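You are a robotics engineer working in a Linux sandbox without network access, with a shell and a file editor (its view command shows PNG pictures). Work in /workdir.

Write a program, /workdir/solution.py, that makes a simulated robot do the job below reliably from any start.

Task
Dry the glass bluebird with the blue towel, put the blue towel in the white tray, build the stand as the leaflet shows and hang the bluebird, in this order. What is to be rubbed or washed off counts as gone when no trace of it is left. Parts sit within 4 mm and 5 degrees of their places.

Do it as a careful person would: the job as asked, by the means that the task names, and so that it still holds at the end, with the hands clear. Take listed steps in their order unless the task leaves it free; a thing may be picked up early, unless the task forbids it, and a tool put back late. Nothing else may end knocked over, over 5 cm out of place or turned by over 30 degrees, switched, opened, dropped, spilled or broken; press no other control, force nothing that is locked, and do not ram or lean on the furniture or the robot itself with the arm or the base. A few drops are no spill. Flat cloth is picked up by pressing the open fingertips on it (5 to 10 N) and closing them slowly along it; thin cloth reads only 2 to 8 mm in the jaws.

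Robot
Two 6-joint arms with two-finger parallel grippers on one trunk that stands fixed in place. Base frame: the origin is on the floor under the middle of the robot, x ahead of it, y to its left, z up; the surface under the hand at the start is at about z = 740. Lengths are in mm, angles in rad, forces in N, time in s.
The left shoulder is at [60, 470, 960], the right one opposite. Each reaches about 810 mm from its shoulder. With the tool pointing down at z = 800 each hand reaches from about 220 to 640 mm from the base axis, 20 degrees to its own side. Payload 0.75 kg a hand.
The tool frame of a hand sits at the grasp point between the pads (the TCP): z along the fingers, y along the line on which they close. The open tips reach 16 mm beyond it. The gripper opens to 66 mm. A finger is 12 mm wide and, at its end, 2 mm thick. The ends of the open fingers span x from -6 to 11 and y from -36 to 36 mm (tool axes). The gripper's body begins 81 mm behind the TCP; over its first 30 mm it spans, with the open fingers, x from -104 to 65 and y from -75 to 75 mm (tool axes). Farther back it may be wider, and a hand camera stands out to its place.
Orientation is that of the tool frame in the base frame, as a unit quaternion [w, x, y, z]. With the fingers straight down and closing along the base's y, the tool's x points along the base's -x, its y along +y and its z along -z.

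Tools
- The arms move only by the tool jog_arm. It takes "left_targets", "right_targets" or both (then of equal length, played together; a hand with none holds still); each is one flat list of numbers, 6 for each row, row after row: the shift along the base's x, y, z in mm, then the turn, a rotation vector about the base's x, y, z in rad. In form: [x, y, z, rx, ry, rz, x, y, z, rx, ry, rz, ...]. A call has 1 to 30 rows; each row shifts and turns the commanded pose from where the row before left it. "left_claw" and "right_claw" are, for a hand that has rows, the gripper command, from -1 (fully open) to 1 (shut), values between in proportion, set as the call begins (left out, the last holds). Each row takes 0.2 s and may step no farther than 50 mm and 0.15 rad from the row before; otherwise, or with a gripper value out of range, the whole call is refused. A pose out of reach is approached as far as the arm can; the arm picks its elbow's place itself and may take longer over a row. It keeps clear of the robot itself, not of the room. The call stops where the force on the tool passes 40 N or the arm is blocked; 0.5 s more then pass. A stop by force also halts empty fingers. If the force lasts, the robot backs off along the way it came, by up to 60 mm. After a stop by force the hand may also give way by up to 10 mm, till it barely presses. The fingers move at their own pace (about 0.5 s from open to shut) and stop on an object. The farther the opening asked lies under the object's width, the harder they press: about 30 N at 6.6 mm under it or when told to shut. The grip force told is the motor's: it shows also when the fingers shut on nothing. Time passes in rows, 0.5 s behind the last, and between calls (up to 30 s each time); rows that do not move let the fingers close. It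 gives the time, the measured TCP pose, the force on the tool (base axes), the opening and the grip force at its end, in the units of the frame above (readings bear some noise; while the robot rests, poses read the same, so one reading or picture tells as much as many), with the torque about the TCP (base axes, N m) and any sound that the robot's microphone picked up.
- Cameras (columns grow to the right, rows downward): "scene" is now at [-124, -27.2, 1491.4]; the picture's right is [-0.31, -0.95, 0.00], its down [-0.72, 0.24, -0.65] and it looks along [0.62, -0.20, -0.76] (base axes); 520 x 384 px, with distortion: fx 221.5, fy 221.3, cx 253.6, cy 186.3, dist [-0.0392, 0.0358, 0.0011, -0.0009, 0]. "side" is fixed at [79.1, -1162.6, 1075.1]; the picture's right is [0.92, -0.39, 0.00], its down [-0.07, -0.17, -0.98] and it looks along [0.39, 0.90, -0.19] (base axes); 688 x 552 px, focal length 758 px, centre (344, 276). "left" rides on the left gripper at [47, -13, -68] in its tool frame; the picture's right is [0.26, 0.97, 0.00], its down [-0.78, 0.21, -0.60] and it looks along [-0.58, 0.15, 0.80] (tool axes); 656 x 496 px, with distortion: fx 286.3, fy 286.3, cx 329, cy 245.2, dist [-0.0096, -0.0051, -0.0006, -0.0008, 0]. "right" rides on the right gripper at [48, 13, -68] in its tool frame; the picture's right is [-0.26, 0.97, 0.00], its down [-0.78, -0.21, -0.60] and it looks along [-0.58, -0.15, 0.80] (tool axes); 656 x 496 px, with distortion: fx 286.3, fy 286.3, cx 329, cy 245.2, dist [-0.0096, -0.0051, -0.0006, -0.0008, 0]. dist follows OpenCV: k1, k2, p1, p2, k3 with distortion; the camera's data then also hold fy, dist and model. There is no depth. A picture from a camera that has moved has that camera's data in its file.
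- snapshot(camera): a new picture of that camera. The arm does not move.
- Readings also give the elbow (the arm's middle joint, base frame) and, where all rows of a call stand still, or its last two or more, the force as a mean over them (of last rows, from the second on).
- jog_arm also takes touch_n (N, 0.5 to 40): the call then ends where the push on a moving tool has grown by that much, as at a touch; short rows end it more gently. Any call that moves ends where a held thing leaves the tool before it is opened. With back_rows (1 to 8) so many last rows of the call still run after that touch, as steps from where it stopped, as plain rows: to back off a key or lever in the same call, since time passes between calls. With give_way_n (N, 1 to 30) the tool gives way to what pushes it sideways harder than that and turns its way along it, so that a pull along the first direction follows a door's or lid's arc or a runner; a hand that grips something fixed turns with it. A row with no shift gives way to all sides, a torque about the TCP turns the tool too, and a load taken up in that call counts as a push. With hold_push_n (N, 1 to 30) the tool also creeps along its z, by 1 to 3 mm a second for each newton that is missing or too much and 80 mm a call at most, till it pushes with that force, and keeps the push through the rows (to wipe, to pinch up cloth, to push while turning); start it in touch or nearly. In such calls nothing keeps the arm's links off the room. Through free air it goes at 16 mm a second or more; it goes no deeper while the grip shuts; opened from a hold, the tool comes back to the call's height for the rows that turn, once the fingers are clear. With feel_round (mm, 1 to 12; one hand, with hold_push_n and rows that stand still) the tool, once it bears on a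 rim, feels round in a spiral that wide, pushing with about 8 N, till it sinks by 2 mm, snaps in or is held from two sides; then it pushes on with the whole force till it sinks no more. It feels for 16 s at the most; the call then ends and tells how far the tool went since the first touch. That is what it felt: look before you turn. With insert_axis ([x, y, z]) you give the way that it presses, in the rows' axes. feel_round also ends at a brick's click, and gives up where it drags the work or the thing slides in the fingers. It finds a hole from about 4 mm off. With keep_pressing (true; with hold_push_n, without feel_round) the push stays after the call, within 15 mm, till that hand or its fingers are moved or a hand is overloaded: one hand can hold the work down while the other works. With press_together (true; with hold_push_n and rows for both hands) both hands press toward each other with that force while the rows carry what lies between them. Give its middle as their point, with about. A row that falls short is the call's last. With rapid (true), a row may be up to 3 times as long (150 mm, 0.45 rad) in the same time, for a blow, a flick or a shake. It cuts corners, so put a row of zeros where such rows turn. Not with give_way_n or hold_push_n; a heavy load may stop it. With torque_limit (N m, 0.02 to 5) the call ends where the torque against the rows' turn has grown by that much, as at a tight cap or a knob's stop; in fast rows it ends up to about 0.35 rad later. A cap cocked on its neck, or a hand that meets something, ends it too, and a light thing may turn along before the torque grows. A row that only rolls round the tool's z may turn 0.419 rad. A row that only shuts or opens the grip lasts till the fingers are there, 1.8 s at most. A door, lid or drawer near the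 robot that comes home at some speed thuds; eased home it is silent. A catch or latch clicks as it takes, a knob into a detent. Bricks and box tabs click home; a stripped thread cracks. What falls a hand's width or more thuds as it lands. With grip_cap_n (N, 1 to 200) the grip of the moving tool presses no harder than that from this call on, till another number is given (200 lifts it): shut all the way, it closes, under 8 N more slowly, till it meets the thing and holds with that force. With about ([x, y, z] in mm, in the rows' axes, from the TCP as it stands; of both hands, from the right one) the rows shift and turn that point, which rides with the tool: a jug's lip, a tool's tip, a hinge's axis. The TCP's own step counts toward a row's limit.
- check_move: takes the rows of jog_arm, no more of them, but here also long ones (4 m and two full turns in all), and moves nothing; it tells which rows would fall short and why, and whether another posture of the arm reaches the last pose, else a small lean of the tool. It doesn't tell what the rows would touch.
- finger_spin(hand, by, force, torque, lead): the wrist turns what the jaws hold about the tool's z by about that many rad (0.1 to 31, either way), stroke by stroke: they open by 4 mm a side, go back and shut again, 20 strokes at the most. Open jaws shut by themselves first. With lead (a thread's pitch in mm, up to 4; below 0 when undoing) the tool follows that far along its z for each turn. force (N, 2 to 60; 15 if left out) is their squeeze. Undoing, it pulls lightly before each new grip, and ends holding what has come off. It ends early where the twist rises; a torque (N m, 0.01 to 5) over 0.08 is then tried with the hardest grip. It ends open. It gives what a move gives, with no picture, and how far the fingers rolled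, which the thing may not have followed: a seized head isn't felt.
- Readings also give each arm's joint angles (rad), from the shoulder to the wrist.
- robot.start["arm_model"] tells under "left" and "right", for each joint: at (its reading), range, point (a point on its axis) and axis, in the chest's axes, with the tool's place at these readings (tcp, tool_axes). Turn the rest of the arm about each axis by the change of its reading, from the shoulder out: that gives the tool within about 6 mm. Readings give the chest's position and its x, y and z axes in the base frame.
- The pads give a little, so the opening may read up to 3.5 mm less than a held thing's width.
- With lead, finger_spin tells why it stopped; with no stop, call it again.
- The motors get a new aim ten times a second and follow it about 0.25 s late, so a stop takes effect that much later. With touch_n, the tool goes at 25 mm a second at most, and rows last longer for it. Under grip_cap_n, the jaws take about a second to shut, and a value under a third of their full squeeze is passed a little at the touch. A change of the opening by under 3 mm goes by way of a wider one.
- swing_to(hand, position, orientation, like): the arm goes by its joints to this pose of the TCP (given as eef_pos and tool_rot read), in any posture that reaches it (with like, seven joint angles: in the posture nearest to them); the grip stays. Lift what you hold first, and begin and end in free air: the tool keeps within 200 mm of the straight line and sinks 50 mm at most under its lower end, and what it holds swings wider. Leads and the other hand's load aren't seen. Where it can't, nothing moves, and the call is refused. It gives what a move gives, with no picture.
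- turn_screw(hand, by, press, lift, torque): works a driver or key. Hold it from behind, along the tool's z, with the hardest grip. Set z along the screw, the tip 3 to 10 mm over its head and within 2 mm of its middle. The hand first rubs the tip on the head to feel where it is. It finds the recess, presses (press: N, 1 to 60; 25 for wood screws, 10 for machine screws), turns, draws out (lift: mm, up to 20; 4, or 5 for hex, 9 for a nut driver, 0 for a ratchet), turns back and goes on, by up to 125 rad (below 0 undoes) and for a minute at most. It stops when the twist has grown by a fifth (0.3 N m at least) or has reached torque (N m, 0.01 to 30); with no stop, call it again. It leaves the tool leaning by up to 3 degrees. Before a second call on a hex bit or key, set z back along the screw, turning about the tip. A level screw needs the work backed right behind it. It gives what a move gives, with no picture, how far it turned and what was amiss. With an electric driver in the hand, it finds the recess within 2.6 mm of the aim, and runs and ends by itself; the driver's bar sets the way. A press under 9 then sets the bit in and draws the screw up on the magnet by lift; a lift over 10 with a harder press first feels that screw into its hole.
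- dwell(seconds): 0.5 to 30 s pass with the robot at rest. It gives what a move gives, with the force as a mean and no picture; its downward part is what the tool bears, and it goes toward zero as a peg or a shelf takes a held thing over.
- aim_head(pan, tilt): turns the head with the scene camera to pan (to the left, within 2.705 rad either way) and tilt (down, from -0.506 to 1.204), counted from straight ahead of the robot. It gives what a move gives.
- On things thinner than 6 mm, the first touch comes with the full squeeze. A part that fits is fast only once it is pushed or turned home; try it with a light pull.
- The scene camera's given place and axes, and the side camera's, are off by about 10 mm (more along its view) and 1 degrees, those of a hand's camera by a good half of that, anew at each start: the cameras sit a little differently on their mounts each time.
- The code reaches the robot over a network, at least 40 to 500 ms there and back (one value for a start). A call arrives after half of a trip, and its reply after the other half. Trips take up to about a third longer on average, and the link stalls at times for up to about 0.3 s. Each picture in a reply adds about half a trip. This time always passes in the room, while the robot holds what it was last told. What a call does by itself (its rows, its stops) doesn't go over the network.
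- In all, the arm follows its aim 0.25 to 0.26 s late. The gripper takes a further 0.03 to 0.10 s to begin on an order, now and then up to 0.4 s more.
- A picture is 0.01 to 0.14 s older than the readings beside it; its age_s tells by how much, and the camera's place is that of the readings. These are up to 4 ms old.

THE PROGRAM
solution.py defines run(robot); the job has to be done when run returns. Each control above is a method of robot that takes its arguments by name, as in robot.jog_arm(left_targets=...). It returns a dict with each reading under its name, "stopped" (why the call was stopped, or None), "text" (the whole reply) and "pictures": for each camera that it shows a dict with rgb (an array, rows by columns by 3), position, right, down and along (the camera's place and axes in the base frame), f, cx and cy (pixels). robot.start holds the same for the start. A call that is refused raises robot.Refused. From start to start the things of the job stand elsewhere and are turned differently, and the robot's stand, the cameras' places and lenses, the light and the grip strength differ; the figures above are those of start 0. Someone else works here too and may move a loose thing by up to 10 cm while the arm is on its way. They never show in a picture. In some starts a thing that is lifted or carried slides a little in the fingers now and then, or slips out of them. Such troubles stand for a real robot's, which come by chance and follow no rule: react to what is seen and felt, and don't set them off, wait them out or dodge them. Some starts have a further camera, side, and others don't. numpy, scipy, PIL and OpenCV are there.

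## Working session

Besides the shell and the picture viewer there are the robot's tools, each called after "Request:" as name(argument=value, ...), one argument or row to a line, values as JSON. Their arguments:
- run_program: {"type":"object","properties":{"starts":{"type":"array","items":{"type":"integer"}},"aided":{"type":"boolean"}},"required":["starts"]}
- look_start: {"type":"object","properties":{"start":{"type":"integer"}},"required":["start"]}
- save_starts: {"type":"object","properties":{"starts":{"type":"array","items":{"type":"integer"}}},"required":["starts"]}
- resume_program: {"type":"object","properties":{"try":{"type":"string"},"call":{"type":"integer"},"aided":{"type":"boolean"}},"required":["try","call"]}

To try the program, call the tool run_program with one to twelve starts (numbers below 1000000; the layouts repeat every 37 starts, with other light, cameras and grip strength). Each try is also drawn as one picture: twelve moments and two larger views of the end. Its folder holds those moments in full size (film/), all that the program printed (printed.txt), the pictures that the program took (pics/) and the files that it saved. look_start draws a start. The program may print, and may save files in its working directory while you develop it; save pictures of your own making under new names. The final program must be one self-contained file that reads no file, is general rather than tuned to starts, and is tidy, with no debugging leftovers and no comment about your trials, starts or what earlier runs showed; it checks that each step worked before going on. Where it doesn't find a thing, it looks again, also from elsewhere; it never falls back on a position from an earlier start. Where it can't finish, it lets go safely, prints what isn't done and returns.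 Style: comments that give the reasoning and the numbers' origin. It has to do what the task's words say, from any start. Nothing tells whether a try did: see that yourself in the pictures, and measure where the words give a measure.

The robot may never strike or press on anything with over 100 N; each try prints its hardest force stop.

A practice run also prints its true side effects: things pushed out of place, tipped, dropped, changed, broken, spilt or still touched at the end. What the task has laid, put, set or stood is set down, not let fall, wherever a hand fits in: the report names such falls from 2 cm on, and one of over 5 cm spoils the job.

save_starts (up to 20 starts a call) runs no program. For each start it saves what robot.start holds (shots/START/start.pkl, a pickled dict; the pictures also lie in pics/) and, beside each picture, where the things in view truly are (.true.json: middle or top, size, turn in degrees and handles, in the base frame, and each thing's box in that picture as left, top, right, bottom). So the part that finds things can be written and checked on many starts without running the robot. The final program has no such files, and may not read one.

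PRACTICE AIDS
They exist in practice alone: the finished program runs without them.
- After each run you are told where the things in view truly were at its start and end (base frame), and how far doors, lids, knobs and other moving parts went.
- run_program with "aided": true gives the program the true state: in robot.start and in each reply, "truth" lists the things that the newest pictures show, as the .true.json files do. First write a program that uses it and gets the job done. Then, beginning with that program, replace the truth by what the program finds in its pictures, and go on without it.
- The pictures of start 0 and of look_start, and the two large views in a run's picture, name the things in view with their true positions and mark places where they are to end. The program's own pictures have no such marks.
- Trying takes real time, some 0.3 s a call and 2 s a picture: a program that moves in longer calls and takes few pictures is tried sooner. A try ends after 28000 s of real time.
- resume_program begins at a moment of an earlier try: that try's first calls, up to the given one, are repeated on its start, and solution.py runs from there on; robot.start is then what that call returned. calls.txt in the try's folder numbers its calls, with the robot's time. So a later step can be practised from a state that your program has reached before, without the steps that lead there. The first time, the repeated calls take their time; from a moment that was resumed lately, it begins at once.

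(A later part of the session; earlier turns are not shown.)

View /workdir/dev/m.png

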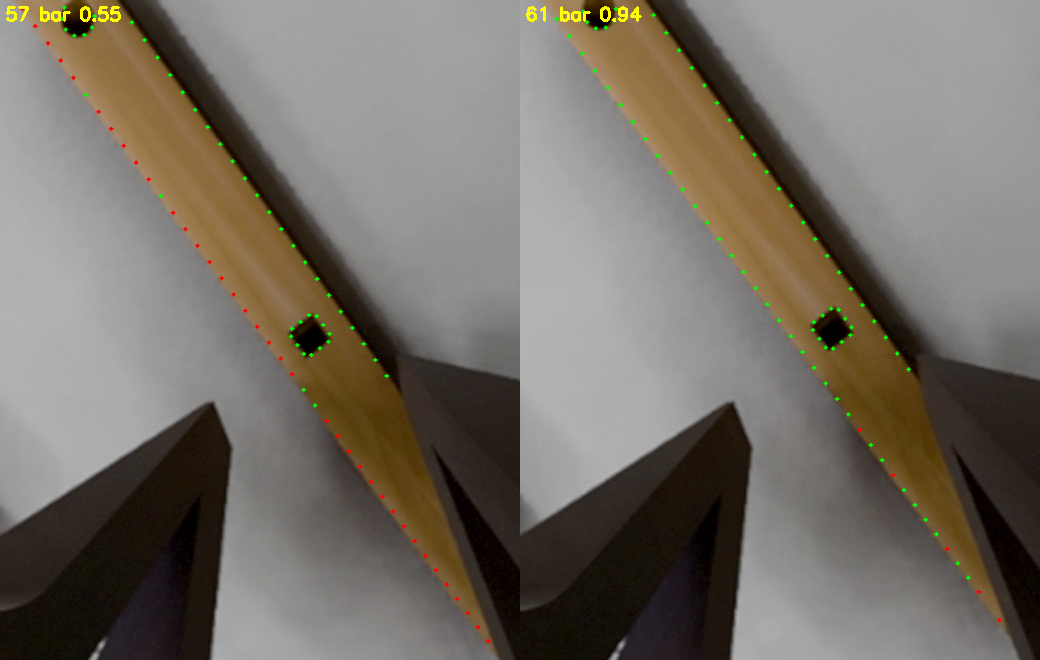

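```bash
cd /workdir && wc -l src/*.py && cat src/a_geom.py src/c_vision.py
```

```text
   315 src/a_geom.py
   262 src/c_vision.py
    92 src/d_models.py
   178 src/d_things.py
   176 src/d_things_search.py
   216 src/e_belief.py
   252 src/f_arm.py
   334 src/g_rig.py
   268 src/h_hands.py
   407 src/i_job.py
  2500 total
import contextlib
import functools
import itertools

import cv2
import numpy as np
from scipy import ndimage
from scipy.spatial.transform import Rotation

# ----------------------------------------------------------------------------------------------
# Geometry. A pose is a 4 x 4 matrix in the base frame; lengths are in mm, angles in rad.
# ----------------------------------------------------------------------------------------------
TABLE = 740.0
EX, EY, EZ = np.eye(3)


class Trouble(Exception):
    """A step did not work as it should."""


def vec(*a):
    return np.array(a, float)


def unit(v):
    v = np.asarray(v, float)
    return v / np.maximum(np.linalg.norm(v, axis=-1, keepdims=True), 1e-12)


def norm(v):
    return float(np.linalg.norm(v))


def ramp(x, zero, one):
    return np.clip((x - zero) / (one - zero), 0, 1)


def wrap(a, period=2 * np.pi):
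    return (a + period / 2) % period - period / 2


def turn(w):
    return cv2.Rodrigues(np.asarray(w, float))[0]


def turn_of(R):
    return Rotation.from_matrix(R).as_rotvec()


def about(axis, a):
    """Turns about x (0), y (1) or z (2) for any array of angles."""
    a = np.asarray(a, float)
    i, j = (axis + 1) % 3, (axis + 2) % 3
    R = np.zeros(a.shape + (3, 3))
    R[..., axis, axis] = 1
    R[..., i, i] = R[..., j, j] = np.cos(a)
    R[..., j, i] = np.sin(a)
    R[..., i, j] = -np.sin(a)
    return R


def pose(p=(0, 0, 0), R=np.eye(3)):
    p, R = np.asarray(p, float), np.asarray(R, float)
    T = np.zeros(np.broadcast_shapes(p.shape[:-1], R.shape[:-2]) + (4, 4))
    T[..., :3, :3], T[..., :3, 3], T[..., 3, 3] = R, p, 1
    return T


def flat(x, y, yaw, z=TABLE):
    return pose((x, y, z), about(2, yaw))


def inv(T):
    return np.linalg.inv(T)


def at(T, p):
    """Points p of the frame T (or of each of an array of frames) in the frame that T is given in."""
    return np.asarray(p, float) @ np.swapaxes(T[..., :3, :3], -1, -2) + (T[:3, 3] if T.ndim == 2 else T[..., None, :3, 3])


def shifted(T, d):
    return pose(T[..., :3, 3] + d, T[..., :3, :3])


def nudged(T, x):
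    """T shifted by x[:3] and turned by x[3:6] about its own origin (outer axes)."""
    return pose(T[:3, 3] + x[:3], turn(x[3:6]) @ T[:3, :3])


def gap_between(A, B):
    """The nudge that takes A to B."""
    return np.r_[B[:3, 3] - A[:3, 3], turn_of(B[:3, :3] @ A[:3, :3].T)]


def yaw_of(T):
    return float(np.arctan2(T[1, 0], T[0, 0]))


def heading(a):
    return vec(np.cos(a), np.sin(a), 0)


def carried_to(J, lever):
    """The Jacobian of a pose's nudge, for a point that lies lever away on the same body."""
    return np.vstack([J[:3] + np.cross(J[3:].T, lever).T, J[3:]])


def lying(shift, yaw):
    """The spread of a thing that rests flat on the table."""
    return vec(shift, shift, 0.1, 0.001, 0.001, yaw)


def loose(shift, angle):
    return vec(shift, shift, shift, angle, angle, angle)


def spread_about(spread, lever):
    """The covariance of a pose whose errors are the given ones at a point lever short of its origin."""
    J = carried_to(np.eye(6), lever)
    return J @ np.diag(np.square(spread)) @ J.T


def tool_axes(azimuth, tilt, roll=0.0):
    """Fingers down, then leant by tilt so that they point toward azimuth, then rolled about their
    own axis. With no roll the jaws close along a level line and the camera hangs underneath."""
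    return about(2, azimuth) @ about(1, np.pi - np.asarray(tilt)) @ about(2, roll)


# ----------------------------------------------------------------------------------------------
# Arm kinematics. The link lengths and joint ranges are those of robot.start["arm_model"].
# Joints: waist, shoulder, elbow, forearm roll, wrist pitch, wrist roll; the left arm's waist and
# rolls count the other way round, which is undone when they are read.
# ----------------------------------------------------------------------------------------------
SHOULDER = {"left": vec(60, 470, 960), "right": vec(60, -470, 960)}
UPPER_ARM, UPPER_KINK, FOREARM, HAND = 305.9, 0.1974, 300.0, 199.8
# The ranges less a margin. The wrist pitch stays positive and the elbow a little bent: that keeps
# every path in joint space clear of the two singular postures.
Q_LOW = vec(-2.0, -1.2, 0.55, -2.9, 0.15, -2.95)
Q_HIGH = vec(2.0, 1.19, 2.95, 2.9, 2.10, 2.95)


def forward(side, q):
    """Tool pose, elbow and wrist centre for any array of joint vectors."""
    q = np.asarray(q, float)
    R = about(2, q[..., 0])
    elbow = SHOULDER[side] + UPPER_ARM * (R @ about(1, q[..., 1] + UPPER_KINK))[..., 2]
    R = R @ about(1, q[..., 1] + q[..., 2])
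    wrist = elbow + FOREARM * R[..., 2]
    R = R @ about(2, q[..., 3]) @ about(1, q[..., 4]) @ about(2, q[..., 5])
    return pose(wrist + HAND * R[..., 2], R), elbow, wrist


def inverse(side, T):
    """Joint vectors (elbow up) for any array of tool poses; NaN where the arm is too short."""
    R = T[..., :3, :3]
    w = T[..., :3, 3] - HAND * R[..., 2] - SHOULDER[side]
    c = ((w * w).sum(-1) - UPPER_ARM ** 2 - FOREARM ** 2) / (2 * UPPER_ARM * FOREARM)
    bend = np.arccos(np.where(np.abs(c) <= 1, c, np.nan))
    waist = np.arctan2(w[..., 1], w[..., 0])
    lean = (np.arctan2(np.hypot(w[..., 0], w[..., 1]), w[..., 2])
            - np.arctan2(FOREARM * np.sin(bend), UPPER_ARM + FOREARM * c))
    M = np.swapaxes(about(2, waist) @ about(1, lean + bend), -1, -2) @ R
    return np.stack([waist, lean - UPPER_KINK, bend + UPPER_KINK, np.arctan2(M[..., 1, 2], M[..., 0, 2]),
                     np.arccos(np.clip(M[..., 2, 2], -1, 1)), np.arctan2(M[..., 2, 1], -M[..., 2, 0])], -1)


def joint_room(q):
    """The least distance of any joint from its limit; negative where a pose is out of reach."""
    return np.nan_to_num(np.minimum(q - Q_LOW, Q_HIGH - q).min(-1), nan=-1.0)


# ----------------------------------------------------------------------------------------------
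# Clearance. The robot and what it carries are sets of balls (x, y, z, radius), the room is boxes.
# ----------------------------------------------------------------------------------------------
def balls_along(a, b, r, step=None):
    a, b = np.asarray(a, float), np.asarray(b, float)
    n = int(np.ceil(norm(b - a) / (step or 1.2 * r))) + 1
    return np.c_[np.linspace(a, b, n), np.full(n, r)]


# A finger tapers from its 2 x 10 mm end at z = 16 to about 40 mm at the slide; y counts from the pad.
FINGER_BALLS = np.vstack([balls_along((x0, y, z), (x1, y, z), r, 1.7 * r) for x0, x1, y, z, r in (
    (0, 7.5, 1.3, 14.2, 1.9), (-0.5, 7.3, 2.6, 10, 2.7), (-1.5, 7.4, 4.1, 4.5, 3.6), (-3, 7.4, 6, -2.5, 4.8),
    (-4, 7.6, 8.4, -11, 6.3), (-6, 8.3, 11.2, -21, 8.2), (-6, 8, 17, -35, 13), (-3, 5, 18, -52, 17), (0, 0, 18, -68, 21))])


def finger_balls(opening):
    one = FINGER_BALLS + (0, opening / 2, 0, 0)
    return np.vstack([one, one * (1, -1, 1, 1)])


def palm_balls(side):
    """The slide (150 mm wide), the bracket on the -x side, the motor and the hand's camera."""
    y = -13 if side == "left" else 13
    return np.vstack([balls_along((0, -58, -101), (0, 58, -101), 28, 24), balls_along((-35, 0, -114), (-80, 0, -110), 33, 24),
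                      balls_along((0, 0, -130), (0, 0, -200), 40), balls_along((49, y, -73), (40, y, -95), 21)])


class Box:
    def __init__(self, low, high, T=np.eye(4)):
        low, high = np.asarray(low, float), np.asarray(high, float)
        self.frame, self.half = T @ pose((low + high) / 2), (high - low) / 2

    def moved(self, T):
        return Box(-self.half, self.half, T @ self.frame)

    def distance(self, p):
        d = np.abs((p - self.frame[:3, 3]) @ self.frame[:3, :3]) - self.half
        return np.linalg.norm(np.maximum(d, 0), axis=-1) + np.minimum(d.max(-1), 0)

    def entry(self, points, ways, grow=0.0):
        """After how many times its way each point enters the box; infinite if it never does."""
        a, d = (points - self.frame[:3, 3]) @ self.frame[:3, :3], ways @ self.frame[:3, :3] + 1e-9
        t0, t1 = (-self.half - grow - a) / d, (self.half + grow - a) / d
        first = np.minimum(t0, t1).max(-1).clip(0)
        return np.where(first < np.maximum(t0, t1).min(-1), first, np.inf)

    def balls(self):
        r = max(self.half.min(), self.half.max() / 10)
        inner = np.maximum(self.half - r, 0)
        grid = np.stack(np.meshgrid(*[np.linspace(-h, h, int(np.ceil(h / r)) + 1) for h in inner]), -1).reshape(-1, 3)
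        return np.c_[at(self.frame, grid), np.full(len(grid), 1.15 * r)]


def balls_block(balls, points, eye):
    """Whether any of the balls lies between eye and points (arrays that broadcast)."""
    d = eye - points
    length = np.linalg.norm(d, axis=-1, keepdims=True)
    d = d / length
    along = d @ balls[:, :3].T - (d * points).sum(-1, keepdims=True)
    square = (balls[:, :3] ** 2).sum(1) + (points ** 2).sum(-1, keepdims=True) - 2 * points @ balls[:, :3].T
    return ((square - along ** 2 < balls[:, 3] ** 2) & (along > -0.5 * balls[:, 3]) & (along < length)).any(-1)


def clearance(balls, boxes):
    """The least gap, up to 70 mm, between each set of balls (..., n, 4) and the boxes. To save time
    the balls are taken in sixes, and each six is first tested as one large ball."""
    n = balls.shape[-2]
    sixes = balls.reshape(-1, n, 4)[:, np.minimum(np.arange(n + -n % 6), n - 1)].reshape(-1, (n + 5) // 6, 6, 4).astype(np.float32)
    middle = sixes[..., :3].mean(2)
    size = (np.linalg.norm(sixes[..., :3] - middle[:, :, None], axis=-1) + sixes[..., 3]).max(2)
    low, high = (middle - size[..., None]).min(1), (middle + size[..., None]).max(1)
    least = np.full(len(sixes), 70.0)
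    for box in boxes:
        centre, reach = box.frame[:3, 3], np.abs(box.frame[:3, :3]) @ box.half
        sets = np.flatnonzero(np.maximum(low - centre - reach, centre - reach - high).max(1) < least)
        if len(sets):
            i, j = np.nonzero(box.distance(middle[sets]) - size[sets] < least[sets, None])
            near = sixes[sets[i], j]
            np.minimum.at(least, sets[i], (box.distance(near[..., :3]) - near[..., 3]).min(-1))
    return least.reshape(balls.shape[:-2])


def moved_balls(T, balls):
    centres = at(T, balls[:, :3])
    return np.concatenate([centres, np.broadcast_to(balls[:, 3:], centres.shape[:-1] + (1,))], -1)


def link_balls(side, elbow, wrist):
    s = np.linspace(0, 1, 8)[:, None]
    upper = SHOULDER[side] + s[3:] * (elbow[..., None, :] - SHOULDER[side])
    fore = elbow[..., None, :] + s * (wrist - elbow)[..., None, :]
    centres = np.concatenate([upper, fore], -2)
    return np.concatenate([centres, np.full(centres.shape[:-1] + (1,), 46.0)], -1)


def find_path(start, goal, free, rng):
    """A path in joint space, as a list of corners: straight if that is free, else by two random
    trees that grow toward each other, then shortened. free(q) tells it for an array of postures."""
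    weight = vec(3, 3, 2, 0.6, 0.8, 0.5)        # about the lever of each joint, in 200 mm

    def steps(a, b):
        return np.linspace(a, b, int(norm((b - a) * weight) / 0.05) + 2)[1:]

    def clear(a, b):
        return bool(free(steps(a, b)).all())

    def grow(tree, target):
        near = int(np.argmin(np.linalg.norm((np.array([n for n, _ in tree]) - target) * weight, axis=1)))
        line = steps(tree[near][0], target)
        ok = free(line)
        n = len(line) if ok.all() else int(np.argmin(ok)) - 1
        if n > 0:
            tree.append((line[n - 1], near))
        return n > 0, ok.all()

    def branch(tree):
        out, k = [], len(tree) - 1
        while k is not None:
            out.append(tree[k][0])
            k = tree[k][1]
        return out

    if clear(start, goal):
        return [start, goal]
    trees = [[(start, None)], [(goal, None)]]
    for k in range(400):
        a, b = trees[k % 2], trees[1 - k % 2]
        sample = start + rng.random() * (goal - start) + rng.normal(size=6) * (0.15 + k / 400) / np.sqrt(weight)
        sample[1] -= 0.3 * rng.random()          # the free room is above the table
        if grow(a, np.clip(sample, Q_LOW, Q_HIGH))[0] and grow(b, a[-1][0])[1]:
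            path = branch(trees[0])[::-1] + branch(trees[1])[1:]
            break
    else:
        return None
    for _ in range(40):
        if len(path) < 3:
            break
        i, j = np.sort(rng.choice(len(path) - 1, 2, replace=False))
        a, b = (path[k] + rng.random() * (path[k + 1] - path[k]) for k in (i, j))
        if clear(a, b):
            path = path[:i + 1] + [a, b] + path[j + 1:]
    return path


# ----------------------------------------------------------------------------------------------
# Pictures
# ----------------------------------------------------------------------------------------------
class View:
    """One picture, with the camera's lens and its place as told."""

    def __init__(self, picture):
        self.rgb = np.asarray(picture["rgb"], np.float32)
        self.height, self.width = self.rgb.shape[:2]
        self.focal = vec(picture["f"], picture.get("fy", picture["f"]))
        self.middle = vec(picture["cx"], picture["cy"])
        self.lens = np.asarray(picture.get("dist", np.zeros(5)), float)
        axes = np.column_stack([picture["right"], picture["down"], picture["along"]])
        self.told = pose(picture["position"], Rotation.from_matrix(axes).as_matrix())
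        self.camera = self.told
        self.hidden = np.zeros(self.rgb.shape[:2], bool)    # by the camera's own fingers
        self.arms = np.zeros((0, 4))                        # balls of the robot that may stand in the way

    def bent(self, n):
        k1, k2, p1, p2, k3 = self.lens
        x, y = n[..., 0], n[..., 1]
        r = np.minimum(x * x + y * y, 3.0)                  # past the picture's corners the model folds back
        g = 1 + r * (k1 + r * (k2 + r * k3))
        return np.stack([x * g + 2 * p1 * x * y + p2 * (r + 2 * x * x), y * g + p1 * (r + 2 * y * y) + 2 * p2 * x * y], -1)

    def pixel(self, points, camera=None):
        camera = self.camera if camera is None else camera
        d = (np.asarray(points, float) - camera[:3, 3]) @ camera[:3, :3]
        return self.middle + self.focal * self.bent(np.clip(d[..., :2] / np.maximum(d[..., 2:], 1e-3), -20, 20))

    def ray(self, pixels):
        want = (np.asarray(pixels, float) - self.middle) / self.focal
        n = want.copy()
        for _ in range(5):
            n += want - self.bent(n)
        return unit(np.concatenate([n, np.ones(n.shape[:-1] + (1,))], -1) @ self.camera[:3, :3].T)

    def on_level(self, pixels, z):
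        d, eye = self.ray(pixels), self.camera[:3, 3]
        return eye + d * ((z - eye[2]) / np.minimum(d[..., 2:], -1e-3))

    def sees(self, pixels, border=3):
        u, v = pixels[..., 0], pixels[..., 1]
        inside = (u > border) & (u < self.width - 1 - border) & (v > border) & (v < self.height - 1 - border)
        return inside & ~self.hidden[np.clip(v, 0, self.height - 1).astype(int), np.clip(u, 0, self.width - 1).astype(int)]

    def table_colour(self):
        """The commonest colour in front of the robot: from the median, by ever narrower means."""
        spots = np.mgrid[260:760:8, -650:250:8, TABLE:TABLE + 1].reshape(3, -1).T
        pixels = self.pixel(spots)
        colours = np.log(self.sample(pixels[self.sees(pixels)]) + 1.0)
        best = np.median(colours, 0)
        for width in (0.3, 0.2, 0.15, 0.1, 0.1):
            d = colours - best
            shade = d.mean(1, keepdims=True)
            best = best + np.average(d, 0, 1e-9 + np.exp(-((d - 0.8 * shade) ** 2).sum(1) / width ** 2 * 8))
        return np.exp(best)

    def balance(self, grey):
        """Divides by the table's colour, so that the table reads 1, 1, 1. Cutting all channels where
        the first one overflows keeps a blinding white neutral."""
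        self.rgb = np.minimum(self.rgb / grey, np.min(255 / grey)).astype(np.float32)

    def colours(self):
        """For each pixel how far (0 to 1) it belongs to each class. Oak and brass are both warm;
        green lies about halfway from blue to red in oak and three quarters of the way in brass."""
        r, g, b = np.moveaxis(cv2.GaussianBlur(self.rgb, (0, 0), 0.6), -1, 0)
        light, warm = (r + g + b) / 3, ramp((r - b) / (r + 0.1), 0.22, 0.42)
        blue = ramp((b - r) / (b + 0.1), 0.25, 0.42) * ramp((b - g) / (b + 0.1), 0.08, 0.18)
        white = ramp(light, 1.03, np.clip(0.97 * light.max(), 1.1, 1.3)) * (1 - warm) * (1 - blue)
        grey = ramp(np.ptp([r, g, b], axis=0) / (light + 0.1), 0.25, 0.15)
        return {"warm": warm, "brass": warm * ramp((g - b) / np.maximum(r - b, 0.01), 0.58, 0.67) * ramp(r, 0.25, 0.4),
                "blue": blue * ramp(b, 0.6, 0.8), "navy": blue * ramp(g, 0.7, 0.5),
                "dark": ramp(light, 0.66, 0.46) * (1 - warm), "white": white, "bare": grey * ramp(light, 0.5, 0.65) * ramp(light, 1.35, 1.2)}

    def sample(self, pixels, image=None):
        image = self.rgb if image is None else image
        flat_ = pixels.reshape(-1, pixels.shape[-2], 2).astype(np.float32)
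        out = cv2.remap(image, flat_[..., 0], flat_[..., 1], cv2.INTER_LINEAR, borderMode=cv2.BORDER_REPLICATE)
        return out.reshape(pixels.shape[:-1] + image.shape[2:])


# ----------------------------------------------------------------------------------------------
# Models and their fit to pictures. A model is a list of shapes in the thing's own frame. Each
# shape gives the points of its outline as seen from an eye, and says which lines of sight it
# blocks. An outline point carries its way out of the shape and a contrast: the weights of red,
# green and blue that are higher inside than outside.
# ----------------------------------------------------------------------------------------------
WARM = vec(0.6, 0.4, -1.0)          # brass or oak against anything grey, however bright
DARK = vec(-0.33, -0.33, -0.33)     # slate against the table
BRIGHT = -DARK
GLOW = vec(0.9, 0.7, -0.6)          # a lit brass or oak face against slate or shade
HOLE = vec(-1.0, -0.8, 0.0)         # a hole in brass or oak
YELLOW = vec(-0.8, 2.2, -1.4)       # brass against oak as well as against grey
BLUE = vec(-1.2, 0.0, 0.9)          # dark blue glass against its lead
TEAL = vec(-1.2, 0.6, 0.6)


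def outline(points, tangents, outward, contrast):
    points = np.asarray(points, float)
    return np.hstack([points] + [np.broadcast_to(a, points.shape) for a in (tangents, outward, contrast)])


def spaced(a, b, step):
    n = max(int(norm(b - a) / step), 2)
    return a + (b - a) * ((np.arange(n) + 0.5) / n)[:, None]


class Prism:
    """A rectangle (x0, x1, y0, y1, z) swept to another. skip names the faces (axis, end) whose
    edges do not count, such as the one on the table, which contact shadow blurs. With rounding the
    shape is that much larger all round."""

    def __init__(self, lower, upper, contrast, step=4.0, skip=(), rounding=0.0):
        self.rounding = rounding
        c = np.array([[[(r[i], r[2 + j], r[4]) for r in (lower, upper)] for j in (0, 1)] for i in (0, 1)], float)
        self.normals, self.offsets, self.edges = np.zeros((3, 2, 3)), np.zeros((3, 2)), []
        for axis, end in np.ndindex(3, 2):
            face = c.take(end, axis)
            n = unit(np.cross(face[1, 1] - face[0, 0], face[0, 1] - face[1, 0]))
            n *= np.sign(n @ (face.mean((0, 1)) - c.mean((0, 1, 2))))
            self.normals[axis, end], self.offsets[axis, end] = n, n @ face[0, 0]
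        for k, a, b in np.ndindex(3, 2, 2) if contrast is not None else ():
            one, two = ((k + 1) % 3, a), ((k + 2) % 3, b)
            if one not in skip and two not in skip:
                p, q = np.transpose(c, (one[0], two[0], k, 3))[a, b]
                way = unit(self.normals[one] + self.normals[two])
                self.edges.append((one, two, outline(spaced(p, q, step), unit(q - p), way, contrast)))
        self.corners = c.reshape(-1, 3)

    def outline(self, eye):
        facing = self.normals @ eye > self.offsets
        parts = [rows.copy() for one, two, rows in self.edges if facing[one] != facing[two]]
        for rows in parts if self.rounding else ():
            way = unit(np.cross(rows[0, 3:6], eye - rows[0, :3]))
            rows[:, :3] += self.rounding * way * np.sign(way @ rows[0, 6:9])
        return parts

    def blocks(self, points, eye):
        normals = self.normals.reshape(6, 3)
        depth, rate = self.offsets.ravel() + 0.55 * self.rounding - 0.3 - points @ normals.T, (eye - points) @ normals.T
        t = depth / np.where(np.abs(rate) < 1e-9, 1e-9, rate)
        return np.where(rate < 0, t, 0).max(1).clip(0) < np.where(rate >= 0, t, 1).min(1).clip(None, 1)


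def cuboid(low, high, contrast, step=4.0, skip=(), rounding=0.0):
    (x0, y0, z0), (x1, y1, z1) = np.add(low, rounding), np.subtract(high, rounding)
    return Prism((x0, x1, y0, y1, z0), (x0, x1, y0, y1, z1), contrast, step, skip, rounding)


class Cylinder:
    """From a to b; with tip it tapers to that radius. With rim, the edge of its end at b counts."""

    def __init__(self, a, b, radius, contrast, step=4.0, tip=None, rim=False):
        self.a, self.b = np.asarray(a, float), np.asarray(b, float)
        self.radii, self.rim = (radius, radius if tip is None else tip), rim
        self.radius, self.contrast, self.step, self.axis = min(self.radii), contrast, step, unit(self.b - self.a)

    def outline(self, eye):
        along, length = (eye - self.a) @ self.axis, norm(self.b - self.a)
        across = eye - self.a - along * self.axis
        c = (self.radii[0] + (self.radii[1] - self.radii[0]) * along / length) / max(norm(across), 1e-6)
        if abs(c) >= 1 or self.contrast is None:
            return []
        u = unit(across)
        v, parts = np.cross(self.axis, u), []
        for w in (c * u + s * np.sqrt(1 - c * c) * v for s in (-1, 1)):
            p, q = self.a + self.radii[0] * w, self.b + self.radii[1] * w
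            parts.append(outline(spaced(p, q, self.step), unit(q - p), w, self.contrast))
        if self.rim:
            turns = vec(-1.1, -0.8, -0.3, 0.3, 0.8, 1.1)[:, None]
            w = np.cos(turns) * (-u if along > length else u) + np.sin(turns) * v
            parts.append(outline(self.b + self.radii[1] * w, np.cross(self.axis, w), unit(w + self.axis), self.contrast))
        return parts

    def blocks(self, points, eye):
        d, o = eye - points, points - self.a
        da, oa = d @ self.axis, o @ self.axis
        dr, orr = d - da[:, None] * self.axis, o - oa[:, None] * self.axis
        a, b = (dr * dr).sum(1) + 1e-9, (dr * orr).sum(1)
        root = b * b - a * ((orr * orr).sum(1) - (self.radius - 0.3) ** 2)
        s = np.sqrt(np.maximum(root, 0))
        da = np.where(np.abs(da) < 1e-9, 1e-9, da)
        caps = np.array([0.3 - oa, norm(self.b - self.a) - 0.3 - oa]) / da
        return (root > 0) & (np.maximum(np.maximum((-b - s) / a, caps.min(0)), 0)
                             < np.minimum(np.minimum((-b + s) / a, caps.max(0)), 1))


class Mark:
    """A closed line (counter-clockwise about its normal) on a flat face."""

    def __init__(self, corners, normal, contrast, step=2.0):
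        corners, self.normal = np.asarray(corners, float), np.asarray(normal, float)
        parts = []
        for a, b in zip(corners, np.roll(corners, -1, 0)):
            points = spaced(a, b, step) if norm(b - a) > 1.5 * step else [(a + b) / 2]
            parts.append(outline(points, unit(b - a), np.cross(unit(b - a), self.normal), contrast))
        self.rows = np.vstack(parts)

    def outline(self, eye):
        return [self.rows] if unit(eye - self.rows[0, :3]) @ self.normal > 0.15 else []

    def blocks(self, points, eye):
        return np.zeros(len(points), bool)


def circle(centre, radius, contrast, up=1, n=20):
    a = up * np.arange(n) * 2 * np.pi / n
    ring = np.c_[np.cos(a), np.sin(a), 0 * a] * radius / np.cos(np.pi / n)
    return Mark(np.asarray(centre, float) + ring, up * EZ, contrast, step=99)


def rectangle(centre, half_x, half_y, contrast, step=2.0, up=1):
    corners = np.array([(-1, -1, 0), (1, -1, 0), (1, 1, 0), (-1, 1, 0)][::up]) * (half_x, half_y, 0)
    return Mark(np.asarray(centre, float) + corners, up * EZ, contrast, step)


def visible_outline(view, camera, things, k):
    """The outline points of things[k] that the camera sees; things is a list of (model, pose)."""
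    model, T = things[k]
    eye = camera[:3, 3]
    rows = [r for shape in model for r in shape.outline(at(inv(T), eye))]
    if not rows:
        return np.zeros((0, 12))
    rows = np.vstack(rows)
    world = at(T, rows[:, :3])
    pixels = view.pixel(world, camera)
    # Points that crowd along a foreshortened edge all tell the same; one in 2.5 px is kept.
    keep = np.diff(np.cumsum(np.linalg.norm(np.diff(pixels, axis=0, prepend=1e4), axis=1)) // 2.5, prepend=-1) > 0
    keep &= view.sees(pixels) & ((world - eye) @ camera[:3, 2] > 20) & ~balls_block(view.arms, world, eye)
    for other, U in things:
        back = inv(U)
        for shape in other:
            keep &= ~shape.blocks(at(back, world), at(back, eye))
    return rows[keep]


def find_edges(view, camera, T, rows, reach):
    """For each outline point the best edge within reach units across it: its pixel, the outline's
    normal there (units to a pixel) and the edge's strength. A unit is 0.8 px and 0.25 mm together."""
    p = view.pixel(at(T, rows[:, :3]), camera)
    t = unit(view.pixel(at(T, rows[:, :3] + 0.1 * rows[:, 3:6]), camera) - p)
    n = np.c_[t[:, 1], -t[:, 0]]
    out = view.pixel(at(T, rows[:, :3] + 0.1 * rows[:, 6:9]), camera) - p
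    size = 0.8 + 0.25 * view.focal[0] / np.linalg.norm(at(T, rows[:, :3]) - camera[:3, 3], axis=1)
    n *= np.where((n * out).sum(1) < 0, -size, size)[:, None]
    s = np.arange(-reach - 2, reach + 2.01, 0.5)
    line = p[:, None] + s[:, None] * n[:, None]
    colours = sum(view.sample(line + side * t[:, None]) for side in (-1.0, 0.0, 1.0)) / 3
    fall = -ndimage.gaussian_filter1d((colours * rows[:, None, 9:]).sum(-1), 1.6, axis=1, order=1) * 2
    fall *= view.sees(line, 1)
    peak = np.zeros(fall.shape, bool)
    peak[:, 3:-3] = ((fall[:, 1:-1] >= fall[:, :-2]) & (fall[:, 1:-1] > fall[:, 2:]))[:, 2:-2]
    worth = np.where(peak, np.sqrt(np.maximum(fall, 0)) * np.exp(-0.5 * (s / (0.8 * reach)) ** 2), 0)
    i, j = np.arange(len(p)), np.clip(worth.argmax(1), 1, len(s) - 2)
    a, b, c = fall[i, j - 1], fall[i, j], fall[i, j + 1]
    offset = s[j] + 0.25 * np.clip((a - c) / np.minimum(a - 2 * b + c, -1e-9), -1, 1)
    return p + offset[:, None] * n, n / size[:, None] ** 2, np.where(worth.max(1) > 0, b, 0)
```

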